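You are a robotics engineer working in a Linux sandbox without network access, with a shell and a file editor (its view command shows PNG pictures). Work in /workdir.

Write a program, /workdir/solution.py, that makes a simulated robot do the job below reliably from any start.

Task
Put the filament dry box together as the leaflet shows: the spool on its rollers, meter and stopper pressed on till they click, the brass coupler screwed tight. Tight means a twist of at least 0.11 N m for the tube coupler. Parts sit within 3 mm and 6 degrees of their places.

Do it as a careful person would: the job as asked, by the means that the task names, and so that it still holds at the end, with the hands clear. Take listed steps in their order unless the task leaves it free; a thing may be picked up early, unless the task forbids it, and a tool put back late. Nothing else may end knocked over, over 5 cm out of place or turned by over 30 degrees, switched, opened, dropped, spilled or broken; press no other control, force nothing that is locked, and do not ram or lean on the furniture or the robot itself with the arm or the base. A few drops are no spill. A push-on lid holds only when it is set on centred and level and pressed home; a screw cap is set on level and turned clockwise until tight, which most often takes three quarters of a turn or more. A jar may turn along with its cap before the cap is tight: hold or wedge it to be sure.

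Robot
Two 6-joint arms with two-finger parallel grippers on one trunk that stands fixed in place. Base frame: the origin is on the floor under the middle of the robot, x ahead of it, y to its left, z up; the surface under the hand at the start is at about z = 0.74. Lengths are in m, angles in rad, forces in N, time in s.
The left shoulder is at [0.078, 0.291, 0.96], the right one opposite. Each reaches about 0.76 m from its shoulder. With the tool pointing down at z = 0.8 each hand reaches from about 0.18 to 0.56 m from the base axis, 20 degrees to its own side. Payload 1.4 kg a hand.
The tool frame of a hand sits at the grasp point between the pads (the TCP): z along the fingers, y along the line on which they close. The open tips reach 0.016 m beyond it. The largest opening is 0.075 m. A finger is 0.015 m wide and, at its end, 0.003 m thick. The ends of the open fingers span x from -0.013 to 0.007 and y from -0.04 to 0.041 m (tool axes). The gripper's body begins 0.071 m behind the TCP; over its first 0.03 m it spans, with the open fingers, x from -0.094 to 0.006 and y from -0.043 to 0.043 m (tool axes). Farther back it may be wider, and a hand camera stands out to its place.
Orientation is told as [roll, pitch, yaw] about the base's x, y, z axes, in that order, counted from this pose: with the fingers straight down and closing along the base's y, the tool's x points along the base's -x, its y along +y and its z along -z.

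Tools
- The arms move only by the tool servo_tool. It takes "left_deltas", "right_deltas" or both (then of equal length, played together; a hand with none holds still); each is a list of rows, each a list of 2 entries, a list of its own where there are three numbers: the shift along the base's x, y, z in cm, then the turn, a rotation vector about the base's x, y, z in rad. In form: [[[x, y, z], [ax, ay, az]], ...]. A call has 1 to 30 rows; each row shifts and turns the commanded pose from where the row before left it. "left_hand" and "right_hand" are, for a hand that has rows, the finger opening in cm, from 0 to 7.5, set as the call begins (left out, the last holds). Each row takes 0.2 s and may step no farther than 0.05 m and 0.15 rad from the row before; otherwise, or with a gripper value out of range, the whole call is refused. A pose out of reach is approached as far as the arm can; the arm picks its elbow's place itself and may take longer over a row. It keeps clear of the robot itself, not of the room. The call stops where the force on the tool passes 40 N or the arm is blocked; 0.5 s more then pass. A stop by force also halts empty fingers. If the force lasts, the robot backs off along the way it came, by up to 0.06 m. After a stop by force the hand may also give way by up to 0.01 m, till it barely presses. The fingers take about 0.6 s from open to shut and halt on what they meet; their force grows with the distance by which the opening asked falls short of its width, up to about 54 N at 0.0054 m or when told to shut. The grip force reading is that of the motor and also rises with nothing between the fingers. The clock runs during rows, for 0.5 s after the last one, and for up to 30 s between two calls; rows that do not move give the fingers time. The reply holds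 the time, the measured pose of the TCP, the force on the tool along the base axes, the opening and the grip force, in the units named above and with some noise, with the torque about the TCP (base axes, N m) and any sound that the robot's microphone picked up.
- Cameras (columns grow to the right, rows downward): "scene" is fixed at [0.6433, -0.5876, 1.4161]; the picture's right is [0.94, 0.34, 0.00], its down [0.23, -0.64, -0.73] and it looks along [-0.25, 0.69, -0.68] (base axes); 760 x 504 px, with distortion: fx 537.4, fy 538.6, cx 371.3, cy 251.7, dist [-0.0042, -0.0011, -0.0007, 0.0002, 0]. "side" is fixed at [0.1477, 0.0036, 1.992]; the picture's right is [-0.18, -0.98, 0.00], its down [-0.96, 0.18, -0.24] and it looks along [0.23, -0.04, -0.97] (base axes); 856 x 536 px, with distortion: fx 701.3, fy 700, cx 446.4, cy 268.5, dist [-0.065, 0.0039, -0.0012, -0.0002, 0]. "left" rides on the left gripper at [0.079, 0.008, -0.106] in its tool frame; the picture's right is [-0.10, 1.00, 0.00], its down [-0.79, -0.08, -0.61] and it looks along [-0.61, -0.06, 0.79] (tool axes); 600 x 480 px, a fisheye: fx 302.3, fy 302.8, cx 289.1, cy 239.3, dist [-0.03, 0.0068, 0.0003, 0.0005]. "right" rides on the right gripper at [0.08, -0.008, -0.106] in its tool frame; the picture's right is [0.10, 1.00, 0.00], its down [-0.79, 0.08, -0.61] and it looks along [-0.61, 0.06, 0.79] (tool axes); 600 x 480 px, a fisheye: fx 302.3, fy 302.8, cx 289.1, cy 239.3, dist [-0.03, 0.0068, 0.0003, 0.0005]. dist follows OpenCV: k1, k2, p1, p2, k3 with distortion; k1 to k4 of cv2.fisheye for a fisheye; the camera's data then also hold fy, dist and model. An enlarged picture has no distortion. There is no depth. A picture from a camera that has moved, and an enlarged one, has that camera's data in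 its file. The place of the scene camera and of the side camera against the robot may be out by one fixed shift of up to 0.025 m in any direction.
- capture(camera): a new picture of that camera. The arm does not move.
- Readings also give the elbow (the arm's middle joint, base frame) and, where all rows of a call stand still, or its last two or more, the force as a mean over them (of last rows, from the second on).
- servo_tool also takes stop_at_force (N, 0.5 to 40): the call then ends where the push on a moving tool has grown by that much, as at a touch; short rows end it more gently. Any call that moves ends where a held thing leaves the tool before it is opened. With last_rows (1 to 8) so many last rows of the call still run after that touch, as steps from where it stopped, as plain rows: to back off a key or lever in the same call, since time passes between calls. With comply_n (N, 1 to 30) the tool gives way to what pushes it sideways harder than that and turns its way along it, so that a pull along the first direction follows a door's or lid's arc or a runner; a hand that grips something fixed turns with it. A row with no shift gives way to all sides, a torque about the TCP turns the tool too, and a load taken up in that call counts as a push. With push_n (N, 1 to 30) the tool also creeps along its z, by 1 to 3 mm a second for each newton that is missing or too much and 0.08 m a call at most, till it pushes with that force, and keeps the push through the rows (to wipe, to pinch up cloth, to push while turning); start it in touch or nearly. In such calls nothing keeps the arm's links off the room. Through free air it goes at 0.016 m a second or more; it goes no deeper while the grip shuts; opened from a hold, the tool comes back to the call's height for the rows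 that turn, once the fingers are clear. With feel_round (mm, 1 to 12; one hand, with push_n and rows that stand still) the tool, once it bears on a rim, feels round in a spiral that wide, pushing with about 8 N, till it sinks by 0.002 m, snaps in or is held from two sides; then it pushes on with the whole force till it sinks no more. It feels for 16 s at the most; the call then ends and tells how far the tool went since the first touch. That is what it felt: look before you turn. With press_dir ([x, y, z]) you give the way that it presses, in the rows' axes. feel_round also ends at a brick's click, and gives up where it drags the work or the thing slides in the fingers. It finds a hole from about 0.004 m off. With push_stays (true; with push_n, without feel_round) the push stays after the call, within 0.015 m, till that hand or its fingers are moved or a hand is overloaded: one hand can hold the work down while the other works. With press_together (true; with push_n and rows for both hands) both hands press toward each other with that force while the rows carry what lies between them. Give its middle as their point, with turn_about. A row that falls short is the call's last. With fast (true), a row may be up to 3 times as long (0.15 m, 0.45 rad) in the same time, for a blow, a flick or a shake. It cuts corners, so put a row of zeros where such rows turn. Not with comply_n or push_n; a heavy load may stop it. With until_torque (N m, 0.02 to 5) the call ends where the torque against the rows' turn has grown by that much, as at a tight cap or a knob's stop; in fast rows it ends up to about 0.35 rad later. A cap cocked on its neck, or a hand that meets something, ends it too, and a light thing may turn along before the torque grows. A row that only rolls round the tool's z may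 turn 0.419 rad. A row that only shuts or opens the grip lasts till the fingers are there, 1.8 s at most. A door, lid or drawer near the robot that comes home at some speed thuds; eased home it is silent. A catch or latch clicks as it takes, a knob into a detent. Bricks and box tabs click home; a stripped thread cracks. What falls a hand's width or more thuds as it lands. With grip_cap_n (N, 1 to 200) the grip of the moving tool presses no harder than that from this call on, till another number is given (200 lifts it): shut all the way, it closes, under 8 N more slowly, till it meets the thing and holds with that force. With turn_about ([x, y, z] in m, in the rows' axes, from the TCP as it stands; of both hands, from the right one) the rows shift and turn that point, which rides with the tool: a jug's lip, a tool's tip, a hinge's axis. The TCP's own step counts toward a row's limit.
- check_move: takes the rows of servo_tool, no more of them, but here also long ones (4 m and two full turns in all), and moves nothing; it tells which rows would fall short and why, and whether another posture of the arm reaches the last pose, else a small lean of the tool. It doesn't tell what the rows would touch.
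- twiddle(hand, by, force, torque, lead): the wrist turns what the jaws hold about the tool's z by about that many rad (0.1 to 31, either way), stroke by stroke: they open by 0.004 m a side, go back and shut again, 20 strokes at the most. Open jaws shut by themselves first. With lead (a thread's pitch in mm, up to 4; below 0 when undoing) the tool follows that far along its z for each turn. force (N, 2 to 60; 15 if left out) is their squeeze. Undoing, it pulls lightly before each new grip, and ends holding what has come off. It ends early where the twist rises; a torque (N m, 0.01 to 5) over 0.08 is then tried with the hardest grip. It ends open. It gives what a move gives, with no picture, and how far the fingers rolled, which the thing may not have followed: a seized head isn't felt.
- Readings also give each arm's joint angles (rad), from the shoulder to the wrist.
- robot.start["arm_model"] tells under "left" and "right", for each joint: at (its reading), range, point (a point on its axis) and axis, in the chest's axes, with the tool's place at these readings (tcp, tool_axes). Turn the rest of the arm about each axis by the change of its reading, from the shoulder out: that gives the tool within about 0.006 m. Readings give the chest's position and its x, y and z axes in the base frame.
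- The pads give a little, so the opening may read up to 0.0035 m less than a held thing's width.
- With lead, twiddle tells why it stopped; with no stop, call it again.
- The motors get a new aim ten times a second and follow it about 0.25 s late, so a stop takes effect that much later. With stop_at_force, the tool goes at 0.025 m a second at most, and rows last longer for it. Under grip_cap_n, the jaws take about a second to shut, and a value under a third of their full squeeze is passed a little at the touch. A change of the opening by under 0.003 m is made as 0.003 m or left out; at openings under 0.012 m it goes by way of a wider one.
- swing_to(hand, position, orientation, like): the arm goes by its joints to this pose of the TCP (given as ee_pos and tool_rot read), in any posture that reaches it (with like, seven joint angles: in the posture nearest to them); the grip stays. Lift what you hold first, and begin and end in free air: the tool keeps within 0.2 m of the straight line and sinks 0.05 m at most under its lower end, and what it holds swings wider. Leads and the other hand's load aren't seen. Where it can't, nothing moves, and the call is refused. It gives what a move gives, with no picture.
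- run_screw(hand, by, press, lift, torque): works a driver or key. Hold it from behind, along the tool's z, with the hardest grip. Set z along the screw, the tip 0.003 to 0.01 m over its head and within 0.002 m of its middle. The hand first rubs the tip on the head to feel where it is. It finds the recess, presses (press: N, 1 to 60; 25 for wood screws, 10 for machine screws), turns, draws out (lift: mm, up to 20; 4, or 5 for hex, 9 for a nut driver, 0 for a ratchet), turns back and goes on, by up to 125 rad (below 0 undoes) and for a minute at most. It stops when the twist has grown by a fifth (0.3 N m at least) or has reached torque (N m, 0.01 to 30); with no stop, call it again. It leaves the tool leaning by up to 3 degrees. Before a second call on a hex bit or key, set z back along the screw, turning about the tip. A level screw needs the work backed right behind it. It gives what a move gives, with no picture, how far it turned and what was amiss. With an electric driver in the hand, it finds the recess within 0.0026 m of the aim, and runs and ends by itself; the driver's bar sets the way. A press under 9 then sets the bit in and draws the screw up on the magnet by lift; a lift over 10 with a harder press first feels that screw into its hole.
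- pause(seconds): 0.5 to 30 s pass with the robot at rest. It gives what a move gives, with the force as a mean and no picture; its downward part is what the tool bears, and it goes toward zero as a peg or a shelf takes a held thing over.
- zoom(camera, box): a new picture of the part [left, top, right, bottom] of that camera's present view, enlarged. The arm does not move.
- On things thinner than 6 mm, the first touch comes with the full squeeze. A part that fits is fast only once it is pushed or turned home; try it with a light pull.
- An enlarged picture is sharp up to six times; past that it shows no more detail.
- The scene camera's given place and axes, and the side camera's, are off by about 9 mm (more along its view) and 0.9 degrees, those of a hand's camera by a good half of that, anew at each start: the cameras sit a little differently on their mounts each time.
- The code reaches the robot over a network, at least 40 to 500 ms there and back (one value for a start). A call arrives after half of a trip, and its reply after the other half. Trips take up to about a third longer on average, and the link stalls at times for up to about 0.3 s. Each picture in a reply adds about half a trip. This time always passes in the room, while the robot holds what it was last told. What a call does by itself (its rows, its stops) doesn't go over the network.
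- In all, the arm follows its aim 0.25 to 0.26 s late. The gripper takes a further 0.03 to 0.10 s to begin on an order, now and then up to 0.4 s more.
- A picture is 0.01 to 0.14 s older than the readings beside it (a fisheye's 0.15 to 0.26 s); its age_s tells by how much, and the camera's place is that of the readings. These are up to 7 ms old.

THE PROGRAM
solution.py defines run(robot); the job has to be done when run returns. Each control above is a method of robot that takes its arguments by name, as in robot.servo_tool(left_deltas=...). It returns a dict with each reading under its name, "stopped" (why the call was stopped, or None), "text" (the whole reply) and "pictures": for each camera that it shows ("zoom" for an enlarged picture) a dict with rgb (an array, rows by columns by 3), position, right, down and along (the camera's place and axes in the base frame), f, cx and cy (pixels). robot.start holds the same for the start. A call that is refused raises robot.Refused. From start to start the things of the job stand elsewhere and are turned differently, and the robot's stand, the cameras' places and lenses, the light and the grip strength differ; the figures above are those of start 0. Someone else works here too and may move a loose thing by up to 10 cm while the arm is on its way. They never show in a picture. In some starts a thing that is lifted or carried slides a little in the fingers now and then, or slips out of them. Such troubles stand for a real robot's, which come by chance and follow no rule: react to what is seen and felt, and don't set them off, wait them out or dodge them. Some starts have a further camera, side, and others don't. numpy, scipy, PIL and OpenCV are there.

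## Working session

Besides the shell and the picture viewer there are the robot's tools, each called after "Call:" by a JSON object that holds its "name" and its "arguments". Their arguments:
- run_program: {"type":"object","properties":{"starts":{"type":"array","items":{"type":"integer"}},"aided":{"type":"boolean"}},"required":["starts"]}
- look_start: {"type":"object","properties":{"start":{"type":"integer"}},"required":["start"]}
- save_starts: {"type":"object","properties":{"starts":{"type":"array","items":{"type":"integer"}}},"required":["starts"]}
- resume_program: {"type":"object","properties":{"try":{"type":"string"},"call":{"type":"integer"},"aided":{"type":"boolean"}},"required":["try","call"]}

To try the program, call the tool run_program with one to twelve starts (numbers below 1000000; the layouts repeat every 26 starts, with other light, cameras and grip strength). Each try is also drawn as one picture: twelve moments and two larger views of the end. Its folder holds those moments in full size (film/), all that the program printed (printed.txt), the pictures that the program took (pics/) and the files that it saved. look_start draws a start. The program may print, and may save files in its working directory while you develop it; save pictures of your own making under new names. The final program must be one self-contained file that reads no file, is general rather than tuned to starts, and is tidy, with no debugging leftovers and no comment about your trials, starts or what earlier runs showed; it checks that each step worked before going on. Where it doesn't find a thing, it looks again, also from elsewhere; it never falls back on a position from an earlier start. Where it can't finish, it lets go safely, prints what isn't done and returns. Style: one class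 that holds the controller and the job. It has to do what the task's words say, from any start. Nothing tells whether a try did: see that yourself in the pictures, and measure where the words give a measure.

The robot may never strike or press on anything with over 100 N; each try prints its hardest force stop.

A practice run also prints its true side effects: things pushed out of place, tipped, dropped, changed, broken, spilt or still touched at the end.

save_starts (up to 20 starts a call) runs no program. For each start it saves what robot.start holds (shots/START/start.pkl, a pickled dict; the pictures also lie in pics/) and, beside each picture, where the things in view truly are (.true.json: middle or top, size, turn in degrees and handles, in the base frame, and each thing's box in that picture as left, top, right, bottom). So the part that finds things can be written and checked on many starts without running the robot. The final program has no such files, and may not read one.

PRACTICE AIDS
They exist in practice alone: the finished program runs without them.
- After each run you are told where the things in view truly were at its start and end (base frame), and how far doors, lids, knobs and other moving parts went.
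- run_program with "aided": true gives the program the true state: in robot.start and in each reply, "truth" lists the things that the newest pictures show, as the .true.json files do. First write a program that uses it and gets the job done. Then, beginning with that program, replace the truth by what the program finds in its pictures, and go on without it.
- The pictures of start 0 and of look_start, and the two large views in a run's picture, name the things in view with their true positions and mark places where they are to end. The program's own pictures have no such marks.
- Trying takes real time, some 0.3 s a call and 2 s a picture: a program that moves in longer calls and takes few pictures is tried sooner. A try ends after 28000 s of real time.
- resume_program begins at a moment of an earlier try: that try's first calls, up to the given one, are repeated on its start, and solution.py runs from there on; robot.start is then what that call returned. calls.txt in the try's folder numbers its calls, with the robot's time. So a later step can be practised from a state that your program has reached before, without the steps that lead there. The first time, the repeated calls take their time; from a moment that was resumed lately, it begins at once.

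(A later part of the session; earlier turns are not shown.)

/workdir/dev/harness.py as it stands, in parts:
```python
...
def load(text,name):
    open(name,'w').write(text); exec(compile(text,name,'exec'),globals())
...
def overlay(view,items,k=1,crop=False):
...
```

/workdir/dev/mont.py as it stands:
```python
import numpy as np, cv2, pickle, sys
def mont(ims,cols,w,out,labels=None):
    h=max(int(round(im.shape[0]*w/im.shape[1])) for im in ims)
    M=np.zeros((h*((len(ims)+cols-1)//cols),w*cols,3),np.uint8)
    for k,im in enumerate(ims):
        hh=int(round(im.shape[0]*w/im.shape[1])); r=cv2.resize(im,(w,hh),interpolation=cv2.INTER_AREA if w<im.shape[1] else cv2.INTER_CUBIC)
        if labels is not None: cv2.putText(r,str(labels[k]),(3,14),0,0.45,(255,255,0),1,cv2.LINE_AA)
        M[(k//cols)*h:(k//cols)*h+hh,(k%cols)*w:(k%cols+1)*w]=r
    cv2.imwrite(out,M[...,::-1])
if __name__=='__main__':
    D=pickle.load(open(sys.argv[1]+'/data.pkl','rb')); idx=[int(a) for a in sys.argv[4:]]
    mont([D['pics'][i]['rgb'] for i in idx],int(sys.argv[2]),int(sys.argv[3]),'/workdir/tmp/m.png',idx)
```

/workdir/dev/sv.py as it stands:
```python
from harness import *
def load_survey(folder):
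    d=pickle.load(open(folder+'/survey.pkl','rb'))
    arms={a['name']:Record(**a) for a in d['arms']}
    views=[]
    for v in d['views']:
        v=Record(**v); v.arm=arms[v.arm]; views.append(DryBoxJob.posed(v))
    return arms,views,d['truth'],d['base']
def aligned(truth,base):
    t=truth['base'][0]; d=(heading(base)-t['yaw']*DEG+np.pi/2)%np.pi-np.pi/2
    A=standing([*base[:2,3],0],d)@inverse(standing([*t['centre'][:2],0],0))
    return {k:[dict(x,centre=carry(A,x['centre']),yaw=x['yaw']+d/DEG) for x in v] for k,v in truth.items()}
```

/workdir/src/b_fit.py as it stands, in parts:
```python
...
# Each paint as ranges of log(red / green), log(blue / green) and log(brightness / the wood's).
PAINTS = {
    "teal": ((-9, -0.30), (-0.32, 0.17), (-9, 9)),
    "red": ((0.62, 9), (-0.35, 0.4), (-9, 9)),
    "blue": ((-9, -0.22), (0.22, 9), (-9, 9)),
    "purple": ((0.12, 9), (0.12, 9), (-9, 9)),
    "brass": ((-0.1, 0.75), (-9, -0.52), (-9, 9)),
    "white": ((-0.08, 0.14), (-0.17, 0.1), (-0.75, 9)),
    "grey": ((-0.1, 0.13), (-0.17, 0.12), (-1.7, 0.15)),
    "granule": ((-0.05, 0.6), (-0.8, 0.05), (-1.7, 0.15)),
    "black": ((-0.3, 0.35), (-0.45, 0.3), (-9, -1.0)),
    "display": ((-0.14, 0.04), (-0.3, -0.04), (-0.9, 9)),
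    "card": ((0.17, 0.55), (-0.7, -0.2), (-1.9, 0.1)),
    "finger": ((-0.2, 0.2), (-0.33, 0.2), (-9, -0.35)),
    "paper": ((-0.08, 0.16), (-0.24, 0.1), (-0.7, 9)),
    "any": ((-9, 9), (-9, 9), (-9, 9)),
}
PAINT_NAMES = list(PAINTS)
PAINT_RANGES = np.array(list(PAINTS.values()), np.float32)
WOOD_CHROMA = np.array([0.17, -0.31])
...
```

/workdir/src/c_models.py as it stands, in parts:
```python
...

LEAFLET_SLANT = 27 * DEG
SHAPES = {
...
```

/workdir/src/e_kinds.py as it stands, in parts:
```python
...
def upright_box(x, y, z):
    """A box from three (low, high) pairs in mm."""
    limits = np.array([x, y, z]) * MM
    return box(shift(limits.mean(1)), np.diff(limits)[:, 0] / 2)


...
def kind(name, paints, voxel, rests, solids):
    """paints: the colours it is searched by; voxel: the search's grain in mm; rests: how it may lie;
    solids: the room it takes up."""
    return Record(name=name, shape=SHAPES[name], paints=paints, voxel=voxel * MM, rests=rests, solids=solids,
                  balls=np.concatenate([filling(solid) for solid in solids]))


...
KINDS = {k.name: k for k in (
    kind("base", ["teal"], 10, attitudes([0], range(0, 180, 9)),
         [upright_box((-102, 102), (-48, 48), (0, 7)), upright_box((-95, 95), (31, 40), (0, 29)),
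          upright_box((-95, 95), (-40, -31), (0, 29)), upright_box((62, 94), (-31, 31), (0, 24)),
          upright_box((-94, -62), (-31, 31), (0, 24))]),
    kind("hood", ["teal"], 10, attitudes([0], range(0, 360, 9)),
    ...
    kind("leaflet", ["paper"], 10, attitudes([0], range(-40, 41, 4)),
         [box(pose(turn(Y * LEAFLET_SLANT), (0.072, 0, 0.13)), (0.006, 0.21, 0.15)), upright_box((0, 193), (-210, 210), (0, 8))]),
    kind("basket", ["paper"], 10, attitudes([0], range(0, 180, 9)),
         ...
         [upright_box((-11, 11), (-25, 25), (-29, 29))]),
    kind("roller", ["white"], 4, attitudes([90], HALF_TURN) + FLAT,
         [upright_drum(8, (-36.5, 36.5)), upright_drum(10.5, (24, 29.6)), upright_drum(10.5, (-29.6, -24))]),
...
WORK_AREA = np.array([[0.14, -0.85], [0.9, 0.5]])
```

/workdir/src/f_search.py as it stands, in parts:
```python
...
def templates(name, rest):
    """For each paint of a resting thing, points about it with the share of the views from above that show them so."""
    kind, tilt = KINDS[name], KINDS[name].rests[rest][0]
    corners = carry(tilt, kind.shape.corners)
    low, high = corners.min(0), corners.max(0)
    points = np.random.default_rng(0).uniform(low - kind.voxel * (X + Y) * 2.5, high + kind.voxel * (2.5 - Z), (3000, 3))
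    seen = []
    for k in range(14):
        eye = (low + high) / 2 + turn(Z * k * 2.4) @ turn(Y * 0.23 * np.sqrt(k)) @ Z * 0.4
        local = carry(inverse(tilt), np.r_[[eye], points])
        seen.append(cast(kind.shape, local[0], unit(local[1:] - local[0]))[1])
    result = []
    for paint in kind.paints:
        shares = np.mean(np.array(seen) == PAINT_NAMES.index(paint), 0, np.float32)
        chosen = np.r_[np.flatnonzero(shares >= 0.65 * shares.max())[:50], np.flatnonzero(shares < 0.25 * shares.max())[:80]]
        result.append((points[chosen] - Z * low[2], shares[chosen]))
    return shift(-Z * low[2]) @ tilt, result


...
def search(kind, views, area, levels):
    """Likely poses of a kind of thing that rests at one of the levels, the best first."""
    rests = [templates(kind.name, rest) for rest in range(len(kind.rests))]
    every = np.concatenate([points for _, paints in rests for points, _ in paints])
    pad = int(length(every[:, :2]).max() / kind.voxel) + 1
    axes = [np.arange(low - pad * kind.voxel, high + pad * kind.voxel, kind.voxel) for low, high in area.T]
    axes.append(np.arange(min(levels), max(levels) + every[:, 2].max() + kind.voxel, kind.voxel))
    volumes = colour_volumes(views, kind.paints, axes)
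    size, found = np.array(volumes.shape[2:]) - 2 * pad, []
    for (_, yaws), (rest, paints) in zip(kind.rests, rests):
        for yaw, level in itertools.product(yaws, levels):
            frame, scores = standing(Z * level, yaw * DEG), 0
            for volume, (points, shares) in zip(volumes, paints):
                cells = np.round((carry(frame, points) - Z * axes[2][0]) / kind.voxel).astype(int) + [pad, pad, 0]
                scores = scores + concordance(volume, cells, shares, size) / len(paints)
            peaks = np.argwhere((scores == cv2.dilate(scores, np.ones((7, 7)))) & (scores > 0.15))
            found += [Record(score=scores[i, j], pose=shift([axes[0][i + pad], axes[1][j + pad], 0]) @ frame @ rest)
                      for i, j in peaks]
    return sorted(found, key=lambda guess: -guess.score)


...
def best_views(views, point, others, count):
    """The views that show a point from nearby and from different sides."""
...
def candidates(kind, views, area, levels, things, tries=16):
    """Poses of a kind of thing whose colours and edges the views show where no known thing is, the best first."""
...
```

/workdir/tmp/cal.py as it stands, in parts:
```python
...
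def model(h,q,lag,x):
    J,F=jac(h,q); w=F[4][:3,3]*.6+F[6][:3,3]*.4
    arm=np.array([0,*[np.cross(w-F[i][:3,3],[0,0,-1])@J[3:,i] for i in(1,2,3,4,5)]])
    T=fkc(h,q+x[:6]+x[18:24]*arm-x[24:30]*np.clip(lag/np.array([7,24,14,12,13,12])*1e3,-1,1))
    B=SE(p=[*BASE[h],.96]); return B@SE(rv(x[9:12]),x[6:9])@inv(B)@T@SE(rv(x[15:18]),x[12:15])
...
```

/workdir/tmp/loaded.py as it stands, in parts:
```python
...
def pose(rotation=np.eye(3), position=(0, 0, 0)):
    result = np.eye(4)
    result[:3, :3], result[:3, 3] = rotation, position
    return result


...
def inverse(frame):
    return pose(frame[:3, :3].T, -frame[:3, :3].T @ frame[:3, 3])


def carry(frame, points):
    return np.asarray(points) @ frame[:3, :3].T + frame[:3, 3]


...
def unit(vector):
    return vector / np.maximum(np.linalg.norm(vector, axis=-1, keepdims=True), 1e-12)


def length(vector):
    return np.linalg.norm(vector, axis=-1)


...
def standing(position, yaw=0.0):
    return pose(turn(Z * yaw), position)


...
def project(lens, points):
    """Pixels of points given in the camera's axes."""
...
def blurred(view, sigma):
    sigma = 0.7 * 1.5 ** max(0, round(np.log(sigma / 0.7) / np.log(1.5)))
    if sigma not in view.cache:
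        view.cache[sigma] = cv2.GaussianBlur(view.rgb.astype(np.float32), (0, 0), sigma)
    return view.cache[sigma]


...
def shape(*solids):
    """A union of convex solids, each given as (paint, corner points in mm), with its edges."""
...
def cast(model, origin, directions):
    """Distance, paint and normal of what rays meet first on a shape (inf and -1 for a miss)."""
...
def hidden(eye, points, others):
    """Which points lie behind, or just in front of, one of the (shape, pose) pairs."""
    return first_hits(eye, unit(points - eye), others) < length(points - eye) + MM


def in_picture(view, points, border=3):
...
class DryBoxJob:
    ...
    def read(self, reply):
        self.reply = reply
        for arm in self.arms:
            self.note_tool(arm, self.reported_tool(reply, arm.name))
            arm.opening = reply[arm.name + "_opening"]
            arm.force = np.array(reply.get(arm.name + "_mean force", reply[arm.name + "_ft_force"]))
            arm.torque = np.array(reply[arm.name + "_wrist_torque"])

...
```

View /workdir/tmp/m.png

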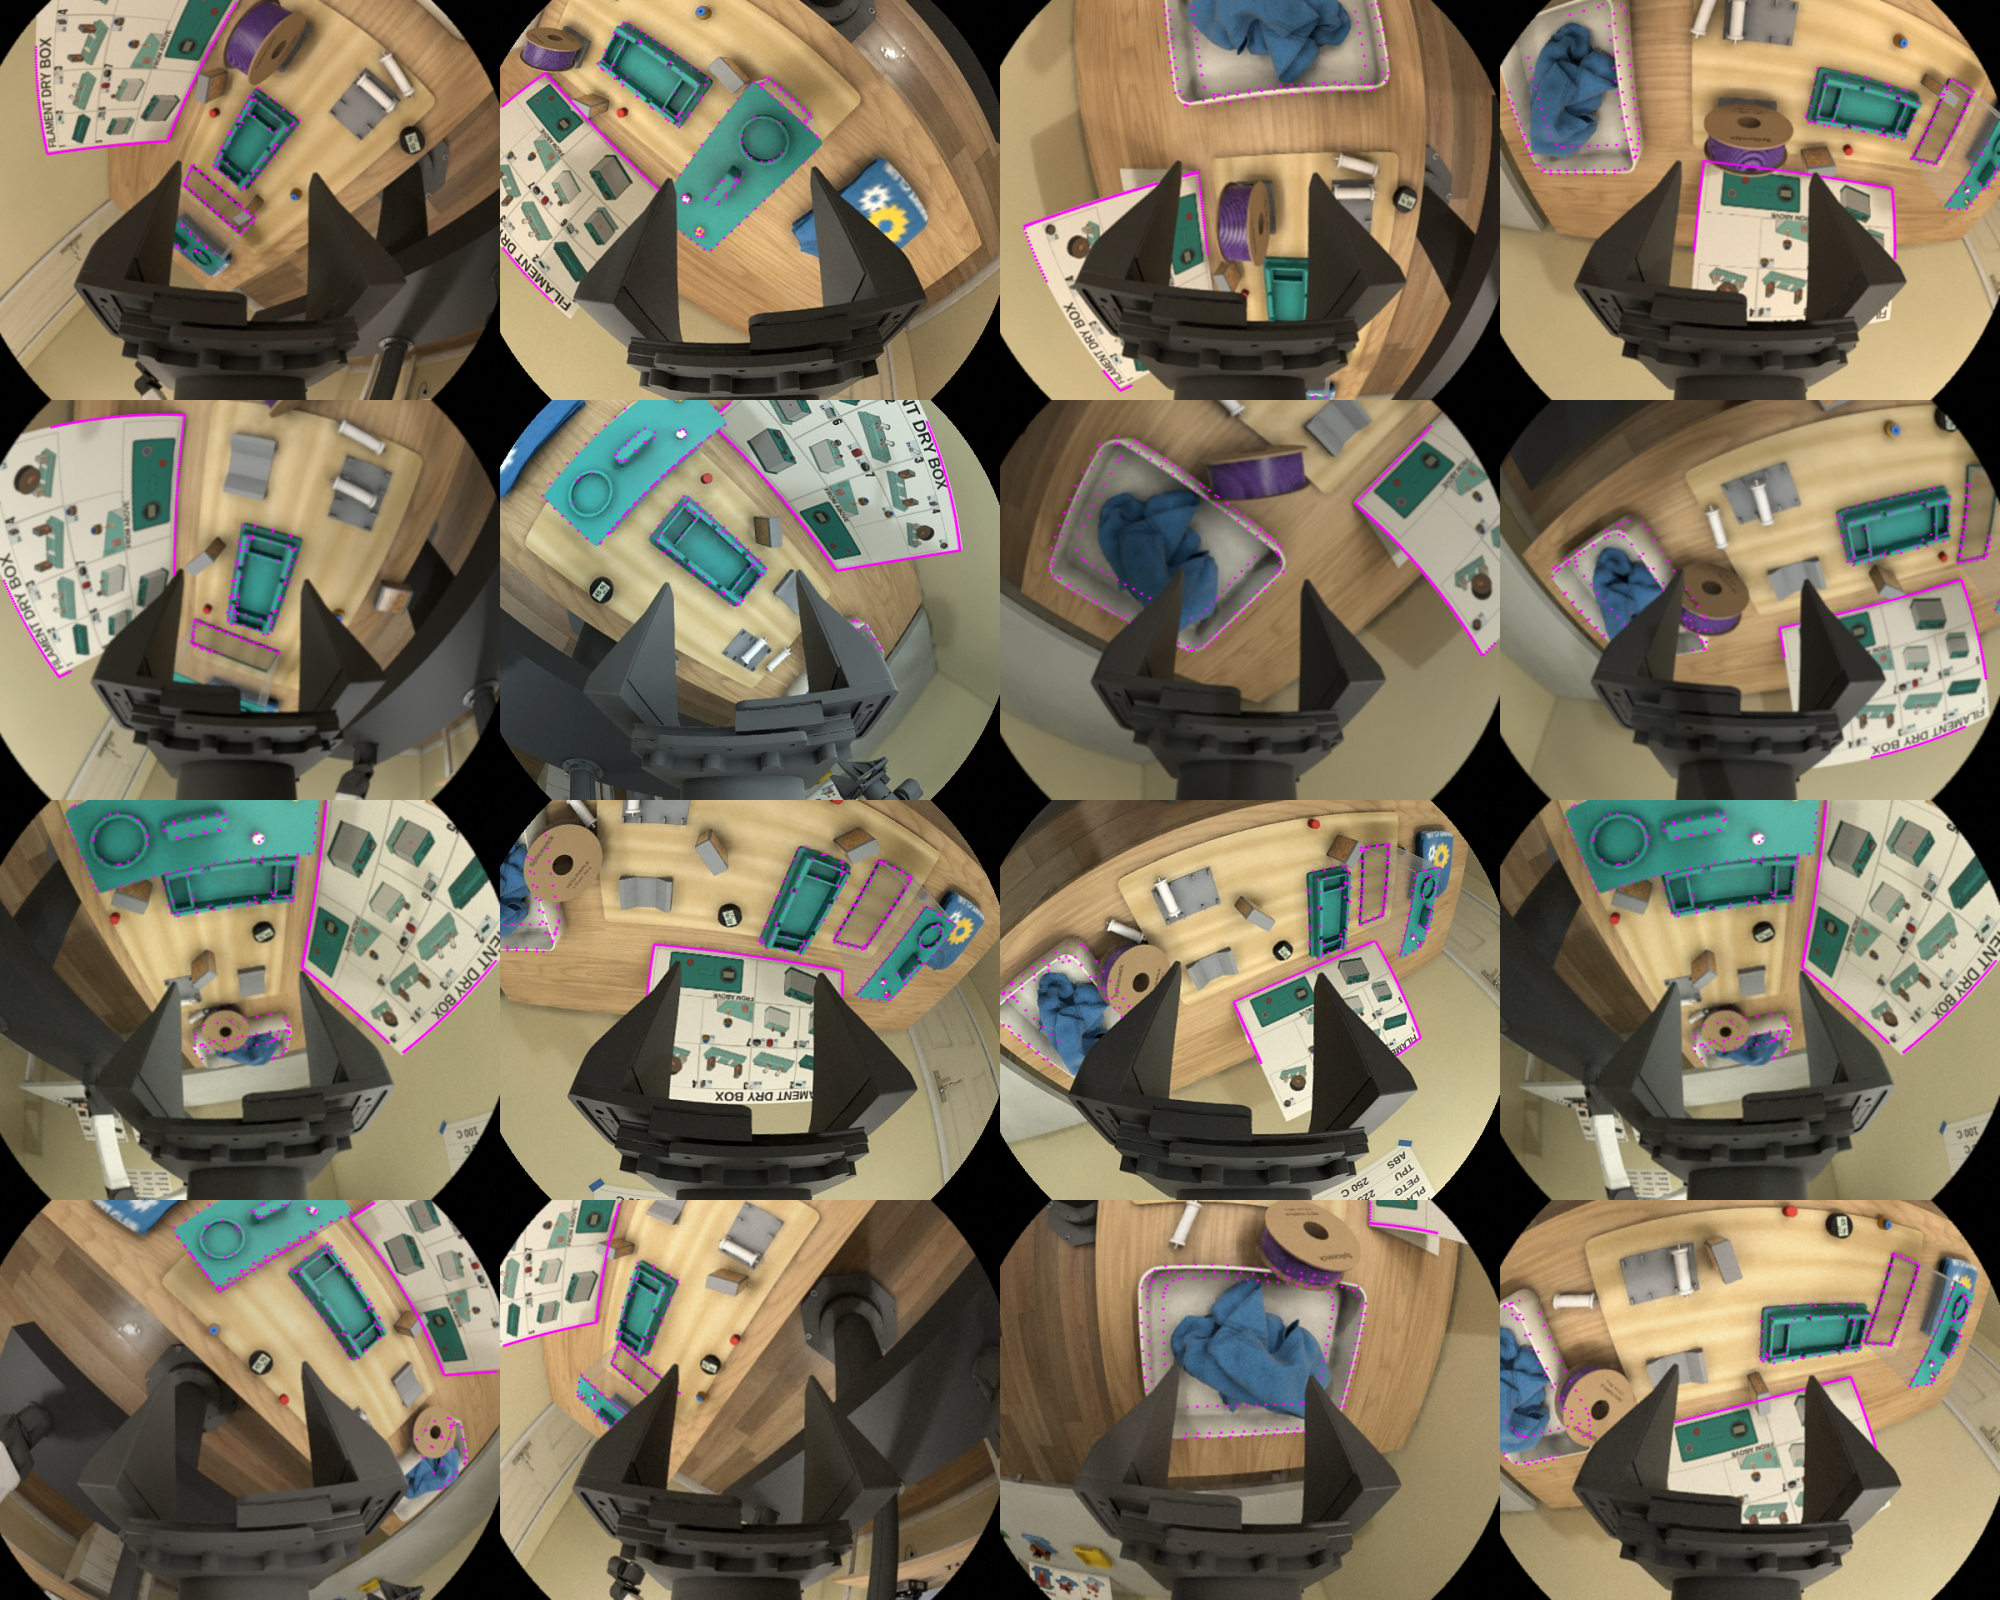

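```bash
cd /workdir; sed -i 's/^LEAFLET_SLANT = 27/LEAFLET_SLANT = 30/' src/c_models.py; sed -i 's/(0.072, 0, 0.13)), (0.006, 0.21, 0.15))/(0.078, 0, 0.127)), (0.005, 0.21, 0.15))/' src/e_kinds.py
cat > tmp/t5.py <<'EOF'
import sys; sys.path.insert(0,'/workdir/dev')
from sv import *
for f in sys.argv[1:]:
    s=f.split('start')[1]
    arms,views,truth,base=load_survey(f); T=aligned(truth,base); line=f'{s:>2} '; t0=time.process_time()
    things=[Record(kind=KINDS['base'],pose=base)]; ims=[]
    for name in ('hood','leaflet','spool','basket','meter','stopper','coupler','roller','roller','cartridge','cartridge'):
        K=KINDS[name]; c=candidates(K,views,WORK_AREA,[0.743],things)
        if not c: line+=f'| {name[:4]} NONE '; continue
        ctr=lambda x:carry(x.pose,K.shape.centre)
        d=min(length(ctr(c[0])-t['centre']) for t in T[name])
        oth=[x for x in c if min(length(ctr(x)-t['centre']) for t in T[name])>0.03][:1]
        line+=f'| {name[:4]} d{d*1000:.0f} {c[0].support*100:.0f}/{c[0].score*100:.0f}'+(f' ({oth[0].score*100:.0f}) ' if oth else ' ')
        things.append(Record(kind=K,pose=c[0].pose))
        if name not in('hood','leaflet','basket'):
            v=best_views(views,ctr(c[0]),[(t.kind.shape,t.pose) for t in things[:-1]],1)
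            ims.append(overlay(v[0],[(K.shape,c[0].pose)],4 if name!='spool' else 2,True) if v else np.zeros((9,9,3),np.uint8))
    pickle.dump(ims,open(f'tmp/id{s}.pkl','wb'))
    print(line,round(time.process_time()-t0))
EOF
R=runs/011_start; (python3 tmp/t5.py ${R}0 ${R}1 ${R}2 ${R}3 ${R}8 > tmp/o1.txt &  python3 tmp/t5.py ${R}9 ${R}14 ${R}16 ${R}22 ${R}23 > tmp/o2.txt; wait); cat tmp/o1.txt tmp/o2.txt
python3 -c "
import sys; sys.path.insert(0,'dev')
from mont import *
mont([cv2.resize(i,(150,150)) for s in (0,1,2,3,8,9,14,16,22,23) for i in pickle.load(open(f'tmp/id{s}.pkl','rb'))],8,150,'tmp/m.png')"
```

```text
 0 | hood d3 31/74 (37) | leaf d26 34/65 (50) | spoo d3 23/66 (51) | bask d3 30/60 (32) | mete d1 55/93 | stop d1 49/81 | coup d1 40/70 (37) | roll d2 51/99 (66) | roll d2 46/80 (66) | cart d10 32/75 (40) | cart d5 15/52 (49)  46
 1 | hood d2 30/76 (37) | leaf d22 65/91 (41) | spoo d6 23/68 (48) | bask d8 26/60 (32) | mete d2 45/84 | stop d1 53/85 | coup d2 31/58 (32) | roll d2 59/105 (57) | roll d45 20/57 (57) | cart d1 29/70 (52) | cart d252 33/69 (69)  43
 2 | hood d1 40/88 (33) | leaf d23 68/103 (53) | spoo d2 32/72 (50) | bask d3 23/61 (43) | mete d2 53/94 | stop d3 64/99 | coup d1 37/69 (36) | roll d4 61/107 (61) | roll d60 26/61 (61) | cart d3 41/87 (50) | cart d1 33/68 (50)  45
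 3 | hood d3 33/78 (40) | leaf d23 62/94 (55) | spoo d4 29/46 (23) | bask d12 22/48 (32) | mete d1 36/69 | stop d2 53/90 | coup d1 23/50 (32) | roll d2 46/85 (64) | roll d3 37/70 (64) | cart d2 43/87 (43) | cart d2 42/86 (47)  52
 8 | hood d1 48/95 (33) | leaf d21 59/93 (49) | spoo d14 16/61 (54) | bask d7 18/55 (34) | mete d2 52/91 | stop d2 49/94 | coup d2 28/54 (25) | roll d3 51/97 (62) | roll d8 51/93 (62) | cart d1 26/64 (47) | cart d450 9/47 (47)  43
 9 | hood d2 36/82 (32) | leaf d23 67/93 (57) | spoo d3 34/73 (33) | bask d2 25/60 (32) | mete d2 31/59 | stop d1 57/96 | coup d1 31/54 (30) | roll d3 57/104 (75) | roll d665 38/75 (75) | cart d2 34/77 (47) | cart d11 19/58 (50)  43
14 | hood d4 40/87 (35) | leaf d20 66/96 (43) | spoo d17 8/54 (49) | bask d3 17/51 (39) | mete d2 55/94 | stop d2 52/90 | coup d343 6/28 (28) | roll d6 60/106 (61) | roll d5 49/94 (61) | cart d2 34/78 | cart d7 26/71 (45)  44
16 | hood d2 39/83 (38) | leaf d20 57/92 (54) | spoo d2 37/68 (32) | bask d26 11/45 (39) | mete d1 46/74 | stop d2 56/96 | coup d2 24/51 (37) | roll d5 39/81 (59) | roll d17 21/60 (59) | cart d5 29/72 | cart d4 28/70 (46)  44
22 | hood d1 35/74 (31) | leaf d19 69/99 (44) | spoo d4 45/87 (52) | bask d11 19/55 (34) | mete d3 30/58 | stop d6 53/92 | coup d1 27/54 (33) | roll d4 54/101 (58) | roll d4 39/77 (58) | cart d4 41/85 (46) | cart d15 20/57 (46)  51
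23 | hood d4 41/89 (33) | leaf d21 47/79 (63) | spoo d3 26/71 (50) | bask d5 19/57 (31) | mete d1 56/98 | stop d2 75/120 | coup d3 30/62 (24) | roll d2 64/108 (58) | roll d2 62/105 (58) | cart d2 38/82 (44) | cart d0 30/69 (44)  41
```

View /workdir/tmp/m.png

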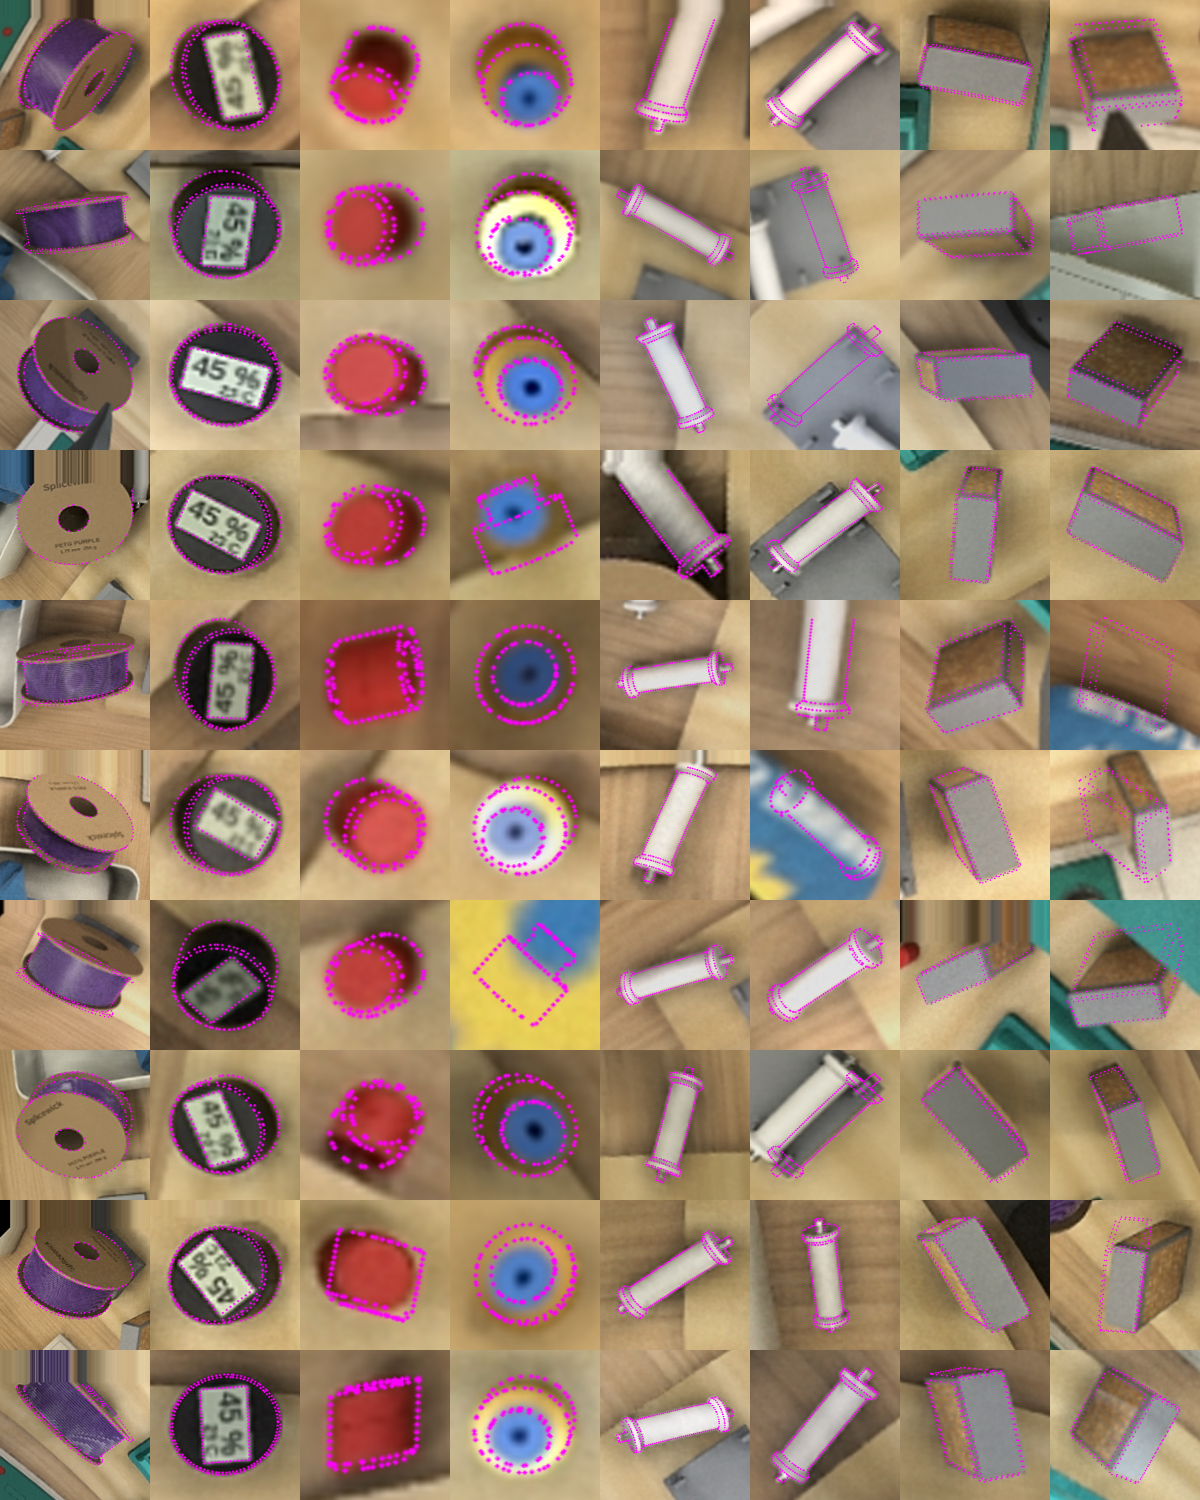

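```bash
cd /workdir; cat > tmp/t6.py <<'EOF'
import sys; sys.path.insert(0,'/workdir/dev')
from sv import *
out={}
def sample(model,frame,v,others):
    c=carry(frame,model.centre); r=length(model.high-model.low)/2
    if not in_picture(v,c[None],15)[0]: return None
    eye=v.pose[:3,3]; pts=c+np.random.default_rng(0).uniform(-r,r,(1500,3)); pts=pts[in_picture(v,pts)]
    rays=unit(pts-eye); le=carry(inverse(frame),eye); d,p,n=cast(model,le,rays@frame[:3,:3]); ok=p>=0
    for k in range(4):
        ok&=cast(model,le,unit(rays+0.005*v.pose[:3,k%2]*(1 if k<2 else -1))@frame[:3,:3])[1]==p
    ok[ok]=~hidden(eye,eye+rays[ok]*(d[ok,None]-.002),[*v.blockers,*others])
    px=project(v.lens,carry(inverse(v.pose),pts[ok])).round().astype(int)
    t=np.log(blurred(v,1.0)+4)[px[:,1],px[:,0]]-v.tone
    return p[ok],np.c_[t[:,0]-t[:,1],t[:,2]-t[:,1],t[:,1]],(n[ok]@frame[:3,:3].T)[:,2]
for f in sys.argv[2:]:
    s=f.split('start')[1]
    arms,views,truth,base=load_survey(f); T=aligned(truth,base)
    things=[Record(kind=KINDS['base'],pose=base)]
    for name in ('hood','leaflet','spool','basket','meter','stopper','coupler','roller','cartridge'):
        K=KINDS[name]
        if name in('hood','leaflet','basket'): things.append(Record(kind=K,pose=candidates(K,views,WORK_AREA,[0.743],things,4)[0].pose)); continue
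        for t in T[name]:
            c=candidates(K,views,t['centre'][:2]+np.array([[-.02],[.02]]),[0.743],things,8)
            c=[x for x in c if length(carry(x.pose,K.shape.centre)-t['centre'])<0.005]
            if c: things.append(Record(kind=K,pose=c[0].pose))
    for th in things:
        for i,v in enumerate(views):
            r=sample(th.kind.shape,th.pose,v,[(t.kind.shape,t.pose) for t in things if t is not th])
            if r is None: continue
            for p in set(r[0]):
                for nm,m in(('up',r[2]>.5),('side',r[2]<=.5)):
                    m=m&(r[0]==p)
                    if m.sum()>8: out.setdefault((th.kind.name,PAINT_NAMES[p],nm),[]).append(np.median(r[1][m],0))
    pickle.dump([(t.kind.name,t.pose) for t in things],open(f+'/things.pkl','wb'))
pickle.dump(out,open(sys.argv[1],'wb'))
EOF
R=runs/011_start; (python3 tmp/t6.py tmp/c1.pkl ${R}0 ${R}1 ${R}2 ${R}3 ${R}8 &  python3 tmp/t6.py tmp/c2.pkl ${R}9 ${R}14 ${R}16 ${R}22 ${R}23; wait)
python3 - <<'EOF'
import pickle,numpy as np
np.set_printoptions(precision=2,suppress=True)
a=pickle.load(open('tmp/c1.pkl','rb'));b=pickle.load(open('tmp/c2.pkl','rb'))
for k in sorted(set(a)|set(b)):
    x=np.array(a.get(k,[])+b.get(k,[])); q=np.percentile(x,[3,15,50,85,97],axis=0).T
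    print(' '.join(k).ljust(26),len(x),*q)
EOF
```

```text
base teal side             139 [-1.   -0.92 -0.84 -0.76 -0.7 ] [-0.15 -0.14 -0.12 -0.1  -0.09] [-0.88 -0.79 -0.66 -0.52 -0.37]
base teal up               140 [-0.82 -0.77 -0.7  -0.62 -0.57] [-0.11 -0.1  -0.09 -0.08 -0.06] [-0.48 -0.33 -0.23 -0.11 -0.05]
basket paper side          60 [-0.    0.07  0.09  0.11  0.14] [-0.18 -0.14 -0.12 -0.11 -0.  ] [-0.51 -0.35 -0.24 -0.07  0.01]
basket paper up            41 [0.07 0.08 0.09 0.1  0.11] [-0.14 -0.14 -0.12 -0.11 -0.09] [-0.21 -0.14  0.02  0.12  0.18]
cartridge granule side     221 [0.21 0.27 0.32 0.36 0.37] [-0.52 -0.49 -0.45 -0.4  -0.34] [-0.84 -0.7  -0.53 -0.35 -0.14]
cartridge granule up       18 [0.24 0.26 0.29 0.31 0.32] [-0.43 -0.4  -0.37 -0.33 -0.27] [-0.4  -0.27 -0.19 -0.14 -0.01]
cartridge grey side        97 [0.05 0.08 0.1  0.14 0.18] [-0.24 -0.17 -0.12 -0.08 -0.06] [-0.81 -0.59 -0.39 -0.23 -0.07]
cartridge grey up          230 [0.04 0.04 0.07 0.09 0.12] [-0.12 -0.07 -0.06 -0.05 -0.04] [-0.37 -0.22 -0.08  0.01  0.08]
coupler blue side          26 [-0.54 -0.35 -0.19  0.07  0.23] [-0.25 -0.03  0.29  0.36  0.43] [-1.05 -0.91 -0.75 -0.46 -0.29]
coupler blue up            89 [-0.52 -0.43 -0.31 -0.14 -0.04] [0.19 0.27 0.39 0.44 0.47] [-0.81 -0.58 -0.37 -0.18  0.  ]
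coupler brass side         82 [0.09 0.25 0.37 0.43 0.46] [-1.13 -1.01 -0.81 -0.56 -0.18] [-0.94 -0.83 -0.64 -0.44 -0.2 ]
coupler brass up           96 [-0.01  0.12  0.29  0.35  0.41] [-0.91 -0.75 -0.61 -0.18  0.13] [-0.96 -0.8  -0.52 -0.19  0.29]
hood teal side             109 [-1.12 -1.   -0.88 -0.73 -0.38] [-0.18 -0.14 -0.12 -0.1  -0.08] [-0.87 -0.73 -0.57 -0.41 -0.31]
hood teal up               125 [-0.89 -0.82 -0.71 -0.63 -0.59] [-0.12 -0.11 -0.1  -0.09 -0.06] [-0.27 -0.17 -0.07  0.02  0.13]
leaflet paper side         25 [0.06 0.06 0.08 0.08 0.1 ] [-0.17 -0.14 -0.14 -0.12 -0.11] [-0.15 -0.05  0.02  0.09  0.16]
leaflet paper up           113 [0.07 0.08 0.11 0.11 0.12] [-0.17 -0.16 -0.15 -0.13 -0.12] [-0.18 -0.05  0.05  0.13  0.2 ]
meter black side           103 [0.14 0.19 0.23 0.26 0.28] [-0.48 -0.43 -0.37 -0.33 -0.25] [-1.95 -1.83 -1.59 -1.25 -0.92]
meter black up             107 [0.03 0.06 0.11 0.13 0.16] [-0.24 -0.2  -0.17 -0.12 -0.09] [-1.65 -1.47 -1.24 -0.99 -0.76]
meter display up           103 [-0.02 -0.    0.03  0.04  0.05] [-0.2  -0.18 -0.17 -0.16 -0.14] [-0.32 -0.17 -0.02  0.07  0.12]
roller white side          101 [0.07 0.09 0.1  0.13 0.16] [-0.17 -0.14 -0.11 -0.08 -0.07] [-0.29 -0.2  -0.06  0.08  0.15]
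roller white up            115 [0.05 0.07 0.09 0.11 0.12] [-0.11 -0.1  -0.08 -0.06 -0.06] [0.   0.12 0.22 0.3  0.35]
spool black side           37 [0.23 0.24 0.28 0.3  0.3 ] [-0.44 -0.4  -0.37 -0.33 -0.31] [-1.53 -1.3  -1.19 -1.09 -1.02]
spool black up             23 [0.26 0.27 0.31 0.35 0.37] [-0.59 -0.51 -0.4  -0.35 -0.33] [-1.86 -1.64 -1.43 -1.25 -1.16]
spool card side            61 [0.25 0.26 0.29 0.3  0.31] [-0.42 -0.41 -0.4  -0.37 -0.36] [-0.84 -0.73 -0.64 -0.55 -0.49]
spool card up              36 [0.22 0.23 0.25 0.27 0.27] [-0.36 -0.36 -0.33 -0.28 -0.24] [-0.46 -0.33 -0.19 -0.11 -0.04]
spool purple side          70 [0.24 0.32 0.37 0.42 0.45] [-0.01  0.25  0.46  0.53  0.54] [-1.47 -1.35 -1.09 -0.85 -0.69]
spool purple up            66 [0.22 0.27 0.34 0.39 0.41] [0.26 0.35 0.46 0.54 0.57] [-1.02 -0.98 -0.85 -0.59 -0.46]
stopper black side         17 [0.59 0.77 0.92 1.04 1.22] [-0.53 -0.49 -0.42 -0.33 -0.3 ] [-1.67 -1.5  -1.38 -1.24 -1.02]
stopper red side           87 [0.67 0.83 1.02 1.15 1.18] [-0.47 -0.37 -0.32 -0.26 -0.19] [-1.63 -1.5  -1.23 -1.   -0.86]
stopper red up             92 [0.84 0.94 1.04 1.13 1.17] [-0.3  -0.24 -0.21 -0.18 -0.13] [-1.18 -1.07 -0.91 -0.75 -0.6 ]
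```

```bash
cd /workdir; python3 - <<'EOF'
s=open('/workdir/src/b_fit.py').read()
a=s.index('PAINTS = {'); b=s.index('PAINT_NAMES =')
new='''PAINTS = {
    "teal": ((-9, -0.30), (-0.32, 0.17), (-9, 9)),
    "red": ((0.62, 9), (-0.55, 0.4), (-9, 9)),
    "blue": ((-9, -0.08), (0.15, 9), (-9, 9)),
    "purple": ((0.12, 9), (0.08, 9), (-9, 9)),
    "brass": ((-0.1, 0.75), (-9, -0.52), (-9, 9)),
    "white": ((-0.05, 0.17), (-0.19, 0.1), (-0.5, 9)),
    "bright": ((-0.05, 0.15), (-0.15, 0.1), (0.03, 9)),
    "grey": ((-0.06, 0.16), (-0.18, 0.08), (-1.1, 0.22)),
    "granule": ((0.18, 0.6), (-0.8, -0.24), (-1.3, 0.1)),
    "black": ((-0.2, 0.42), (-0.6, 0.2), (-9, -0.8)),
    "display": ((-0.12, 0.08), (-0.3, -0.08), (-0.6, 9)),
    "card": ((0.18, 0.45), (-0.55, -0.2), (-1.2, 0.1)),
    "finger": ((-0.2, 0.2), (-0.33, 0.2), (-9, -0.35)),
    "paper": ((-0.05, 0.16), (-0.22, 0.1), (-0.6, 9)),
    "any": ((-9, 9), (-9, 9), (-9, 9)),
}
'''
open('/workdir/src/b_fit.py','w').write(s[:a]+new+s[b:])
s=open('/workdir/src/e_kinds.py').read()
s=s.replace('kind("roller", ["white"]','kind("roller", ["bright"]').replace('upright_box((0, 193), (-210, 210), (0, 8))','upright_box((60, 230), (-210, 210), (0, 100))')
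open('/workdir/src/e_kinds.py','w').write(s)
s=open('/workdir/src/f_search.py').read()
s=s.replace('np.array(seen) == PAINT_NAMES.index(paint), 0','np.array(seen) == PAINT_NAMES.index("white" if paint == "bright" else paint), 0')
s=s.replace('''    for (_, yaws), (rest, paints) in zip(kind.rests, rests):
''','''    for number, ((_, yaws), (rest, paints)) in enumerate(zip(kind.rests, rests)):
''').replace('frame, scores = standing(Z * level, yaw * DEG), 0','frame, scores = standing(Z * level, yaw * DEG), -0.12 * (number > 0)')
open('/workdir/src/f_search.py','w').write(s)
EOF
R=runs/011_start; (python3 tmp/t5.py ${R}0 ${R}1 ${R}2 ${R}3 ${R}8 > tmp/o1.txt &  python3 tmp/t5.py ${R}9 ${R}14 ${R}16 ${R}22 ${R}23 > tmp/o2.txt; wait); cat tmp/o1.txt tmp/o2.txt
python3 -c "
import sys; sys.path.insert(0,'dev')
from mont import *
mont([cv2.resize(i,(130,130)) for s in (0,1,2,3,8,9,14,16,22,23) for i in pickle.load(open(f'tmp/id{s}.pkl','rb'))],8,130,'tmp/m.png')"
```

```text
 0 | hood d2 31/74 (37) | leaf d29 32/62 (54) | spoo d2 38/78 (43) | bask d3 29/65 (31) | mete d1 69/112 | stop d1 71/111 | coup d1 53/89 | roll d2 57/101 (73) | roll d2 54/98 (73) | cart d2 31/73 (41) | cart d1 32/61 (41)  46
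 1 | hood d2 31/76 (37) | leaf d22 68/95 (46) | spoo d1 30/71 (43) | bask d7 18/50 (39) | mete d2 66/110 | stop d0 79/115 | coup d1 36/69 | roll d2 60/98 (36) | roll d1 47/88 (36) | cart d1 30/71 (50) | cart d384 14/50 (50)  38
 2 | hood d1 40/88 (33) | leaf d24 72/106 (53) | spoo d0 37/77 (43) | bask d3 25/62 (42) | mete d2 71/116 | stop d3 74/110 | coup d1 42/78 | roll d4 62/106 (38) | roll d2 45/89 (38) | cart d3 41/88 (42) | cart d1 38/74 (47)  39
 3 | hood d3 33/78 (41) | leaf d25 67/99 (55) | spoo d4 32/45 (19) | bask d18 18/43 (34) | mete d1 65/105 | stop d2 74/117 | coup d2 29/55 (27) | roll d3 46/87 (74) | roll d339 47/74 (74) | cart d1 45/90 (43) | cart d2 45/89 (43)  46
 8 | hood d1 48/95 (33) | leaf d21 60/95 (50) | spoo d4 40/82 (44) | bask d7 26/55 (33) | mete d2 67/112 | stop d3 66/104 | coup d2 34/66 (21) | roll d3 56/97 (47) | roll d7 54/91 (47) | cart d1 29/70 (39) | cart d28 7/40 (39)  40
 9 | hood d2 36/83 (32) | leaf d23 68/96 (48) | spoo d3 41/74 (29) | bask d1 19/53 (31) | mete d2 56/95 | stop d1 72/114 | coup d1 35/65 (21) | roll d3 60/105 (66) | roll d2 37/82 (66) | cart d1 39/83 (54) | cart d2 26/55 (54)  45
14 | hood d4 42/88 (35) | leaf d20 66/96 (42) | spoo d1 37/80 (46) | bask d6 23/57 (35) | mete d2 61/104 | stop d3 74/116 | coup d2 21/41 (23) | roll d6 60/103 (40) | roll d5 48/91 (40) | cart d2 33/76 | cart d1 31/75 (38)  43
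16 | hood d2 39/83 (38) | leaf d20 57/91 (58) | spoo d2 44/70 (28) | bask d5 19/44 (37) | mete d1 71/113 | stop d2 78/115 | coup d2 32/66 | roll d1 56/100 | roll d5 58/97 (32) | cart d2 36/82 | cart d2 32/77 (46)  36
22 | hood d1 35/74 (31) | leaf d19 80/108 (45) | spoo d4 41/83 (47) | bask d10 19/54 (36) | mete d3 63/105 | stop d4 72/114 | coup d1 28/62 (27) | roll d4 56/98 (51) | roll d4 44/74 (51) | cart d4 44/89 (39) | cart d2 34/66 (39)  46
23 | hood d4 41/88 (33) | leaf d20 73/105 (59) | spoo d1 39/85 (45) | bask d3 18/55 (31) | mete d1 69/114 | stop d2 75/114 | coup d3 34/69 | roll d2 65/108 (42) | roll d2 65/102 (42) | cart d2 42/87 (45) | cart d1 32/72 (45)  40
```

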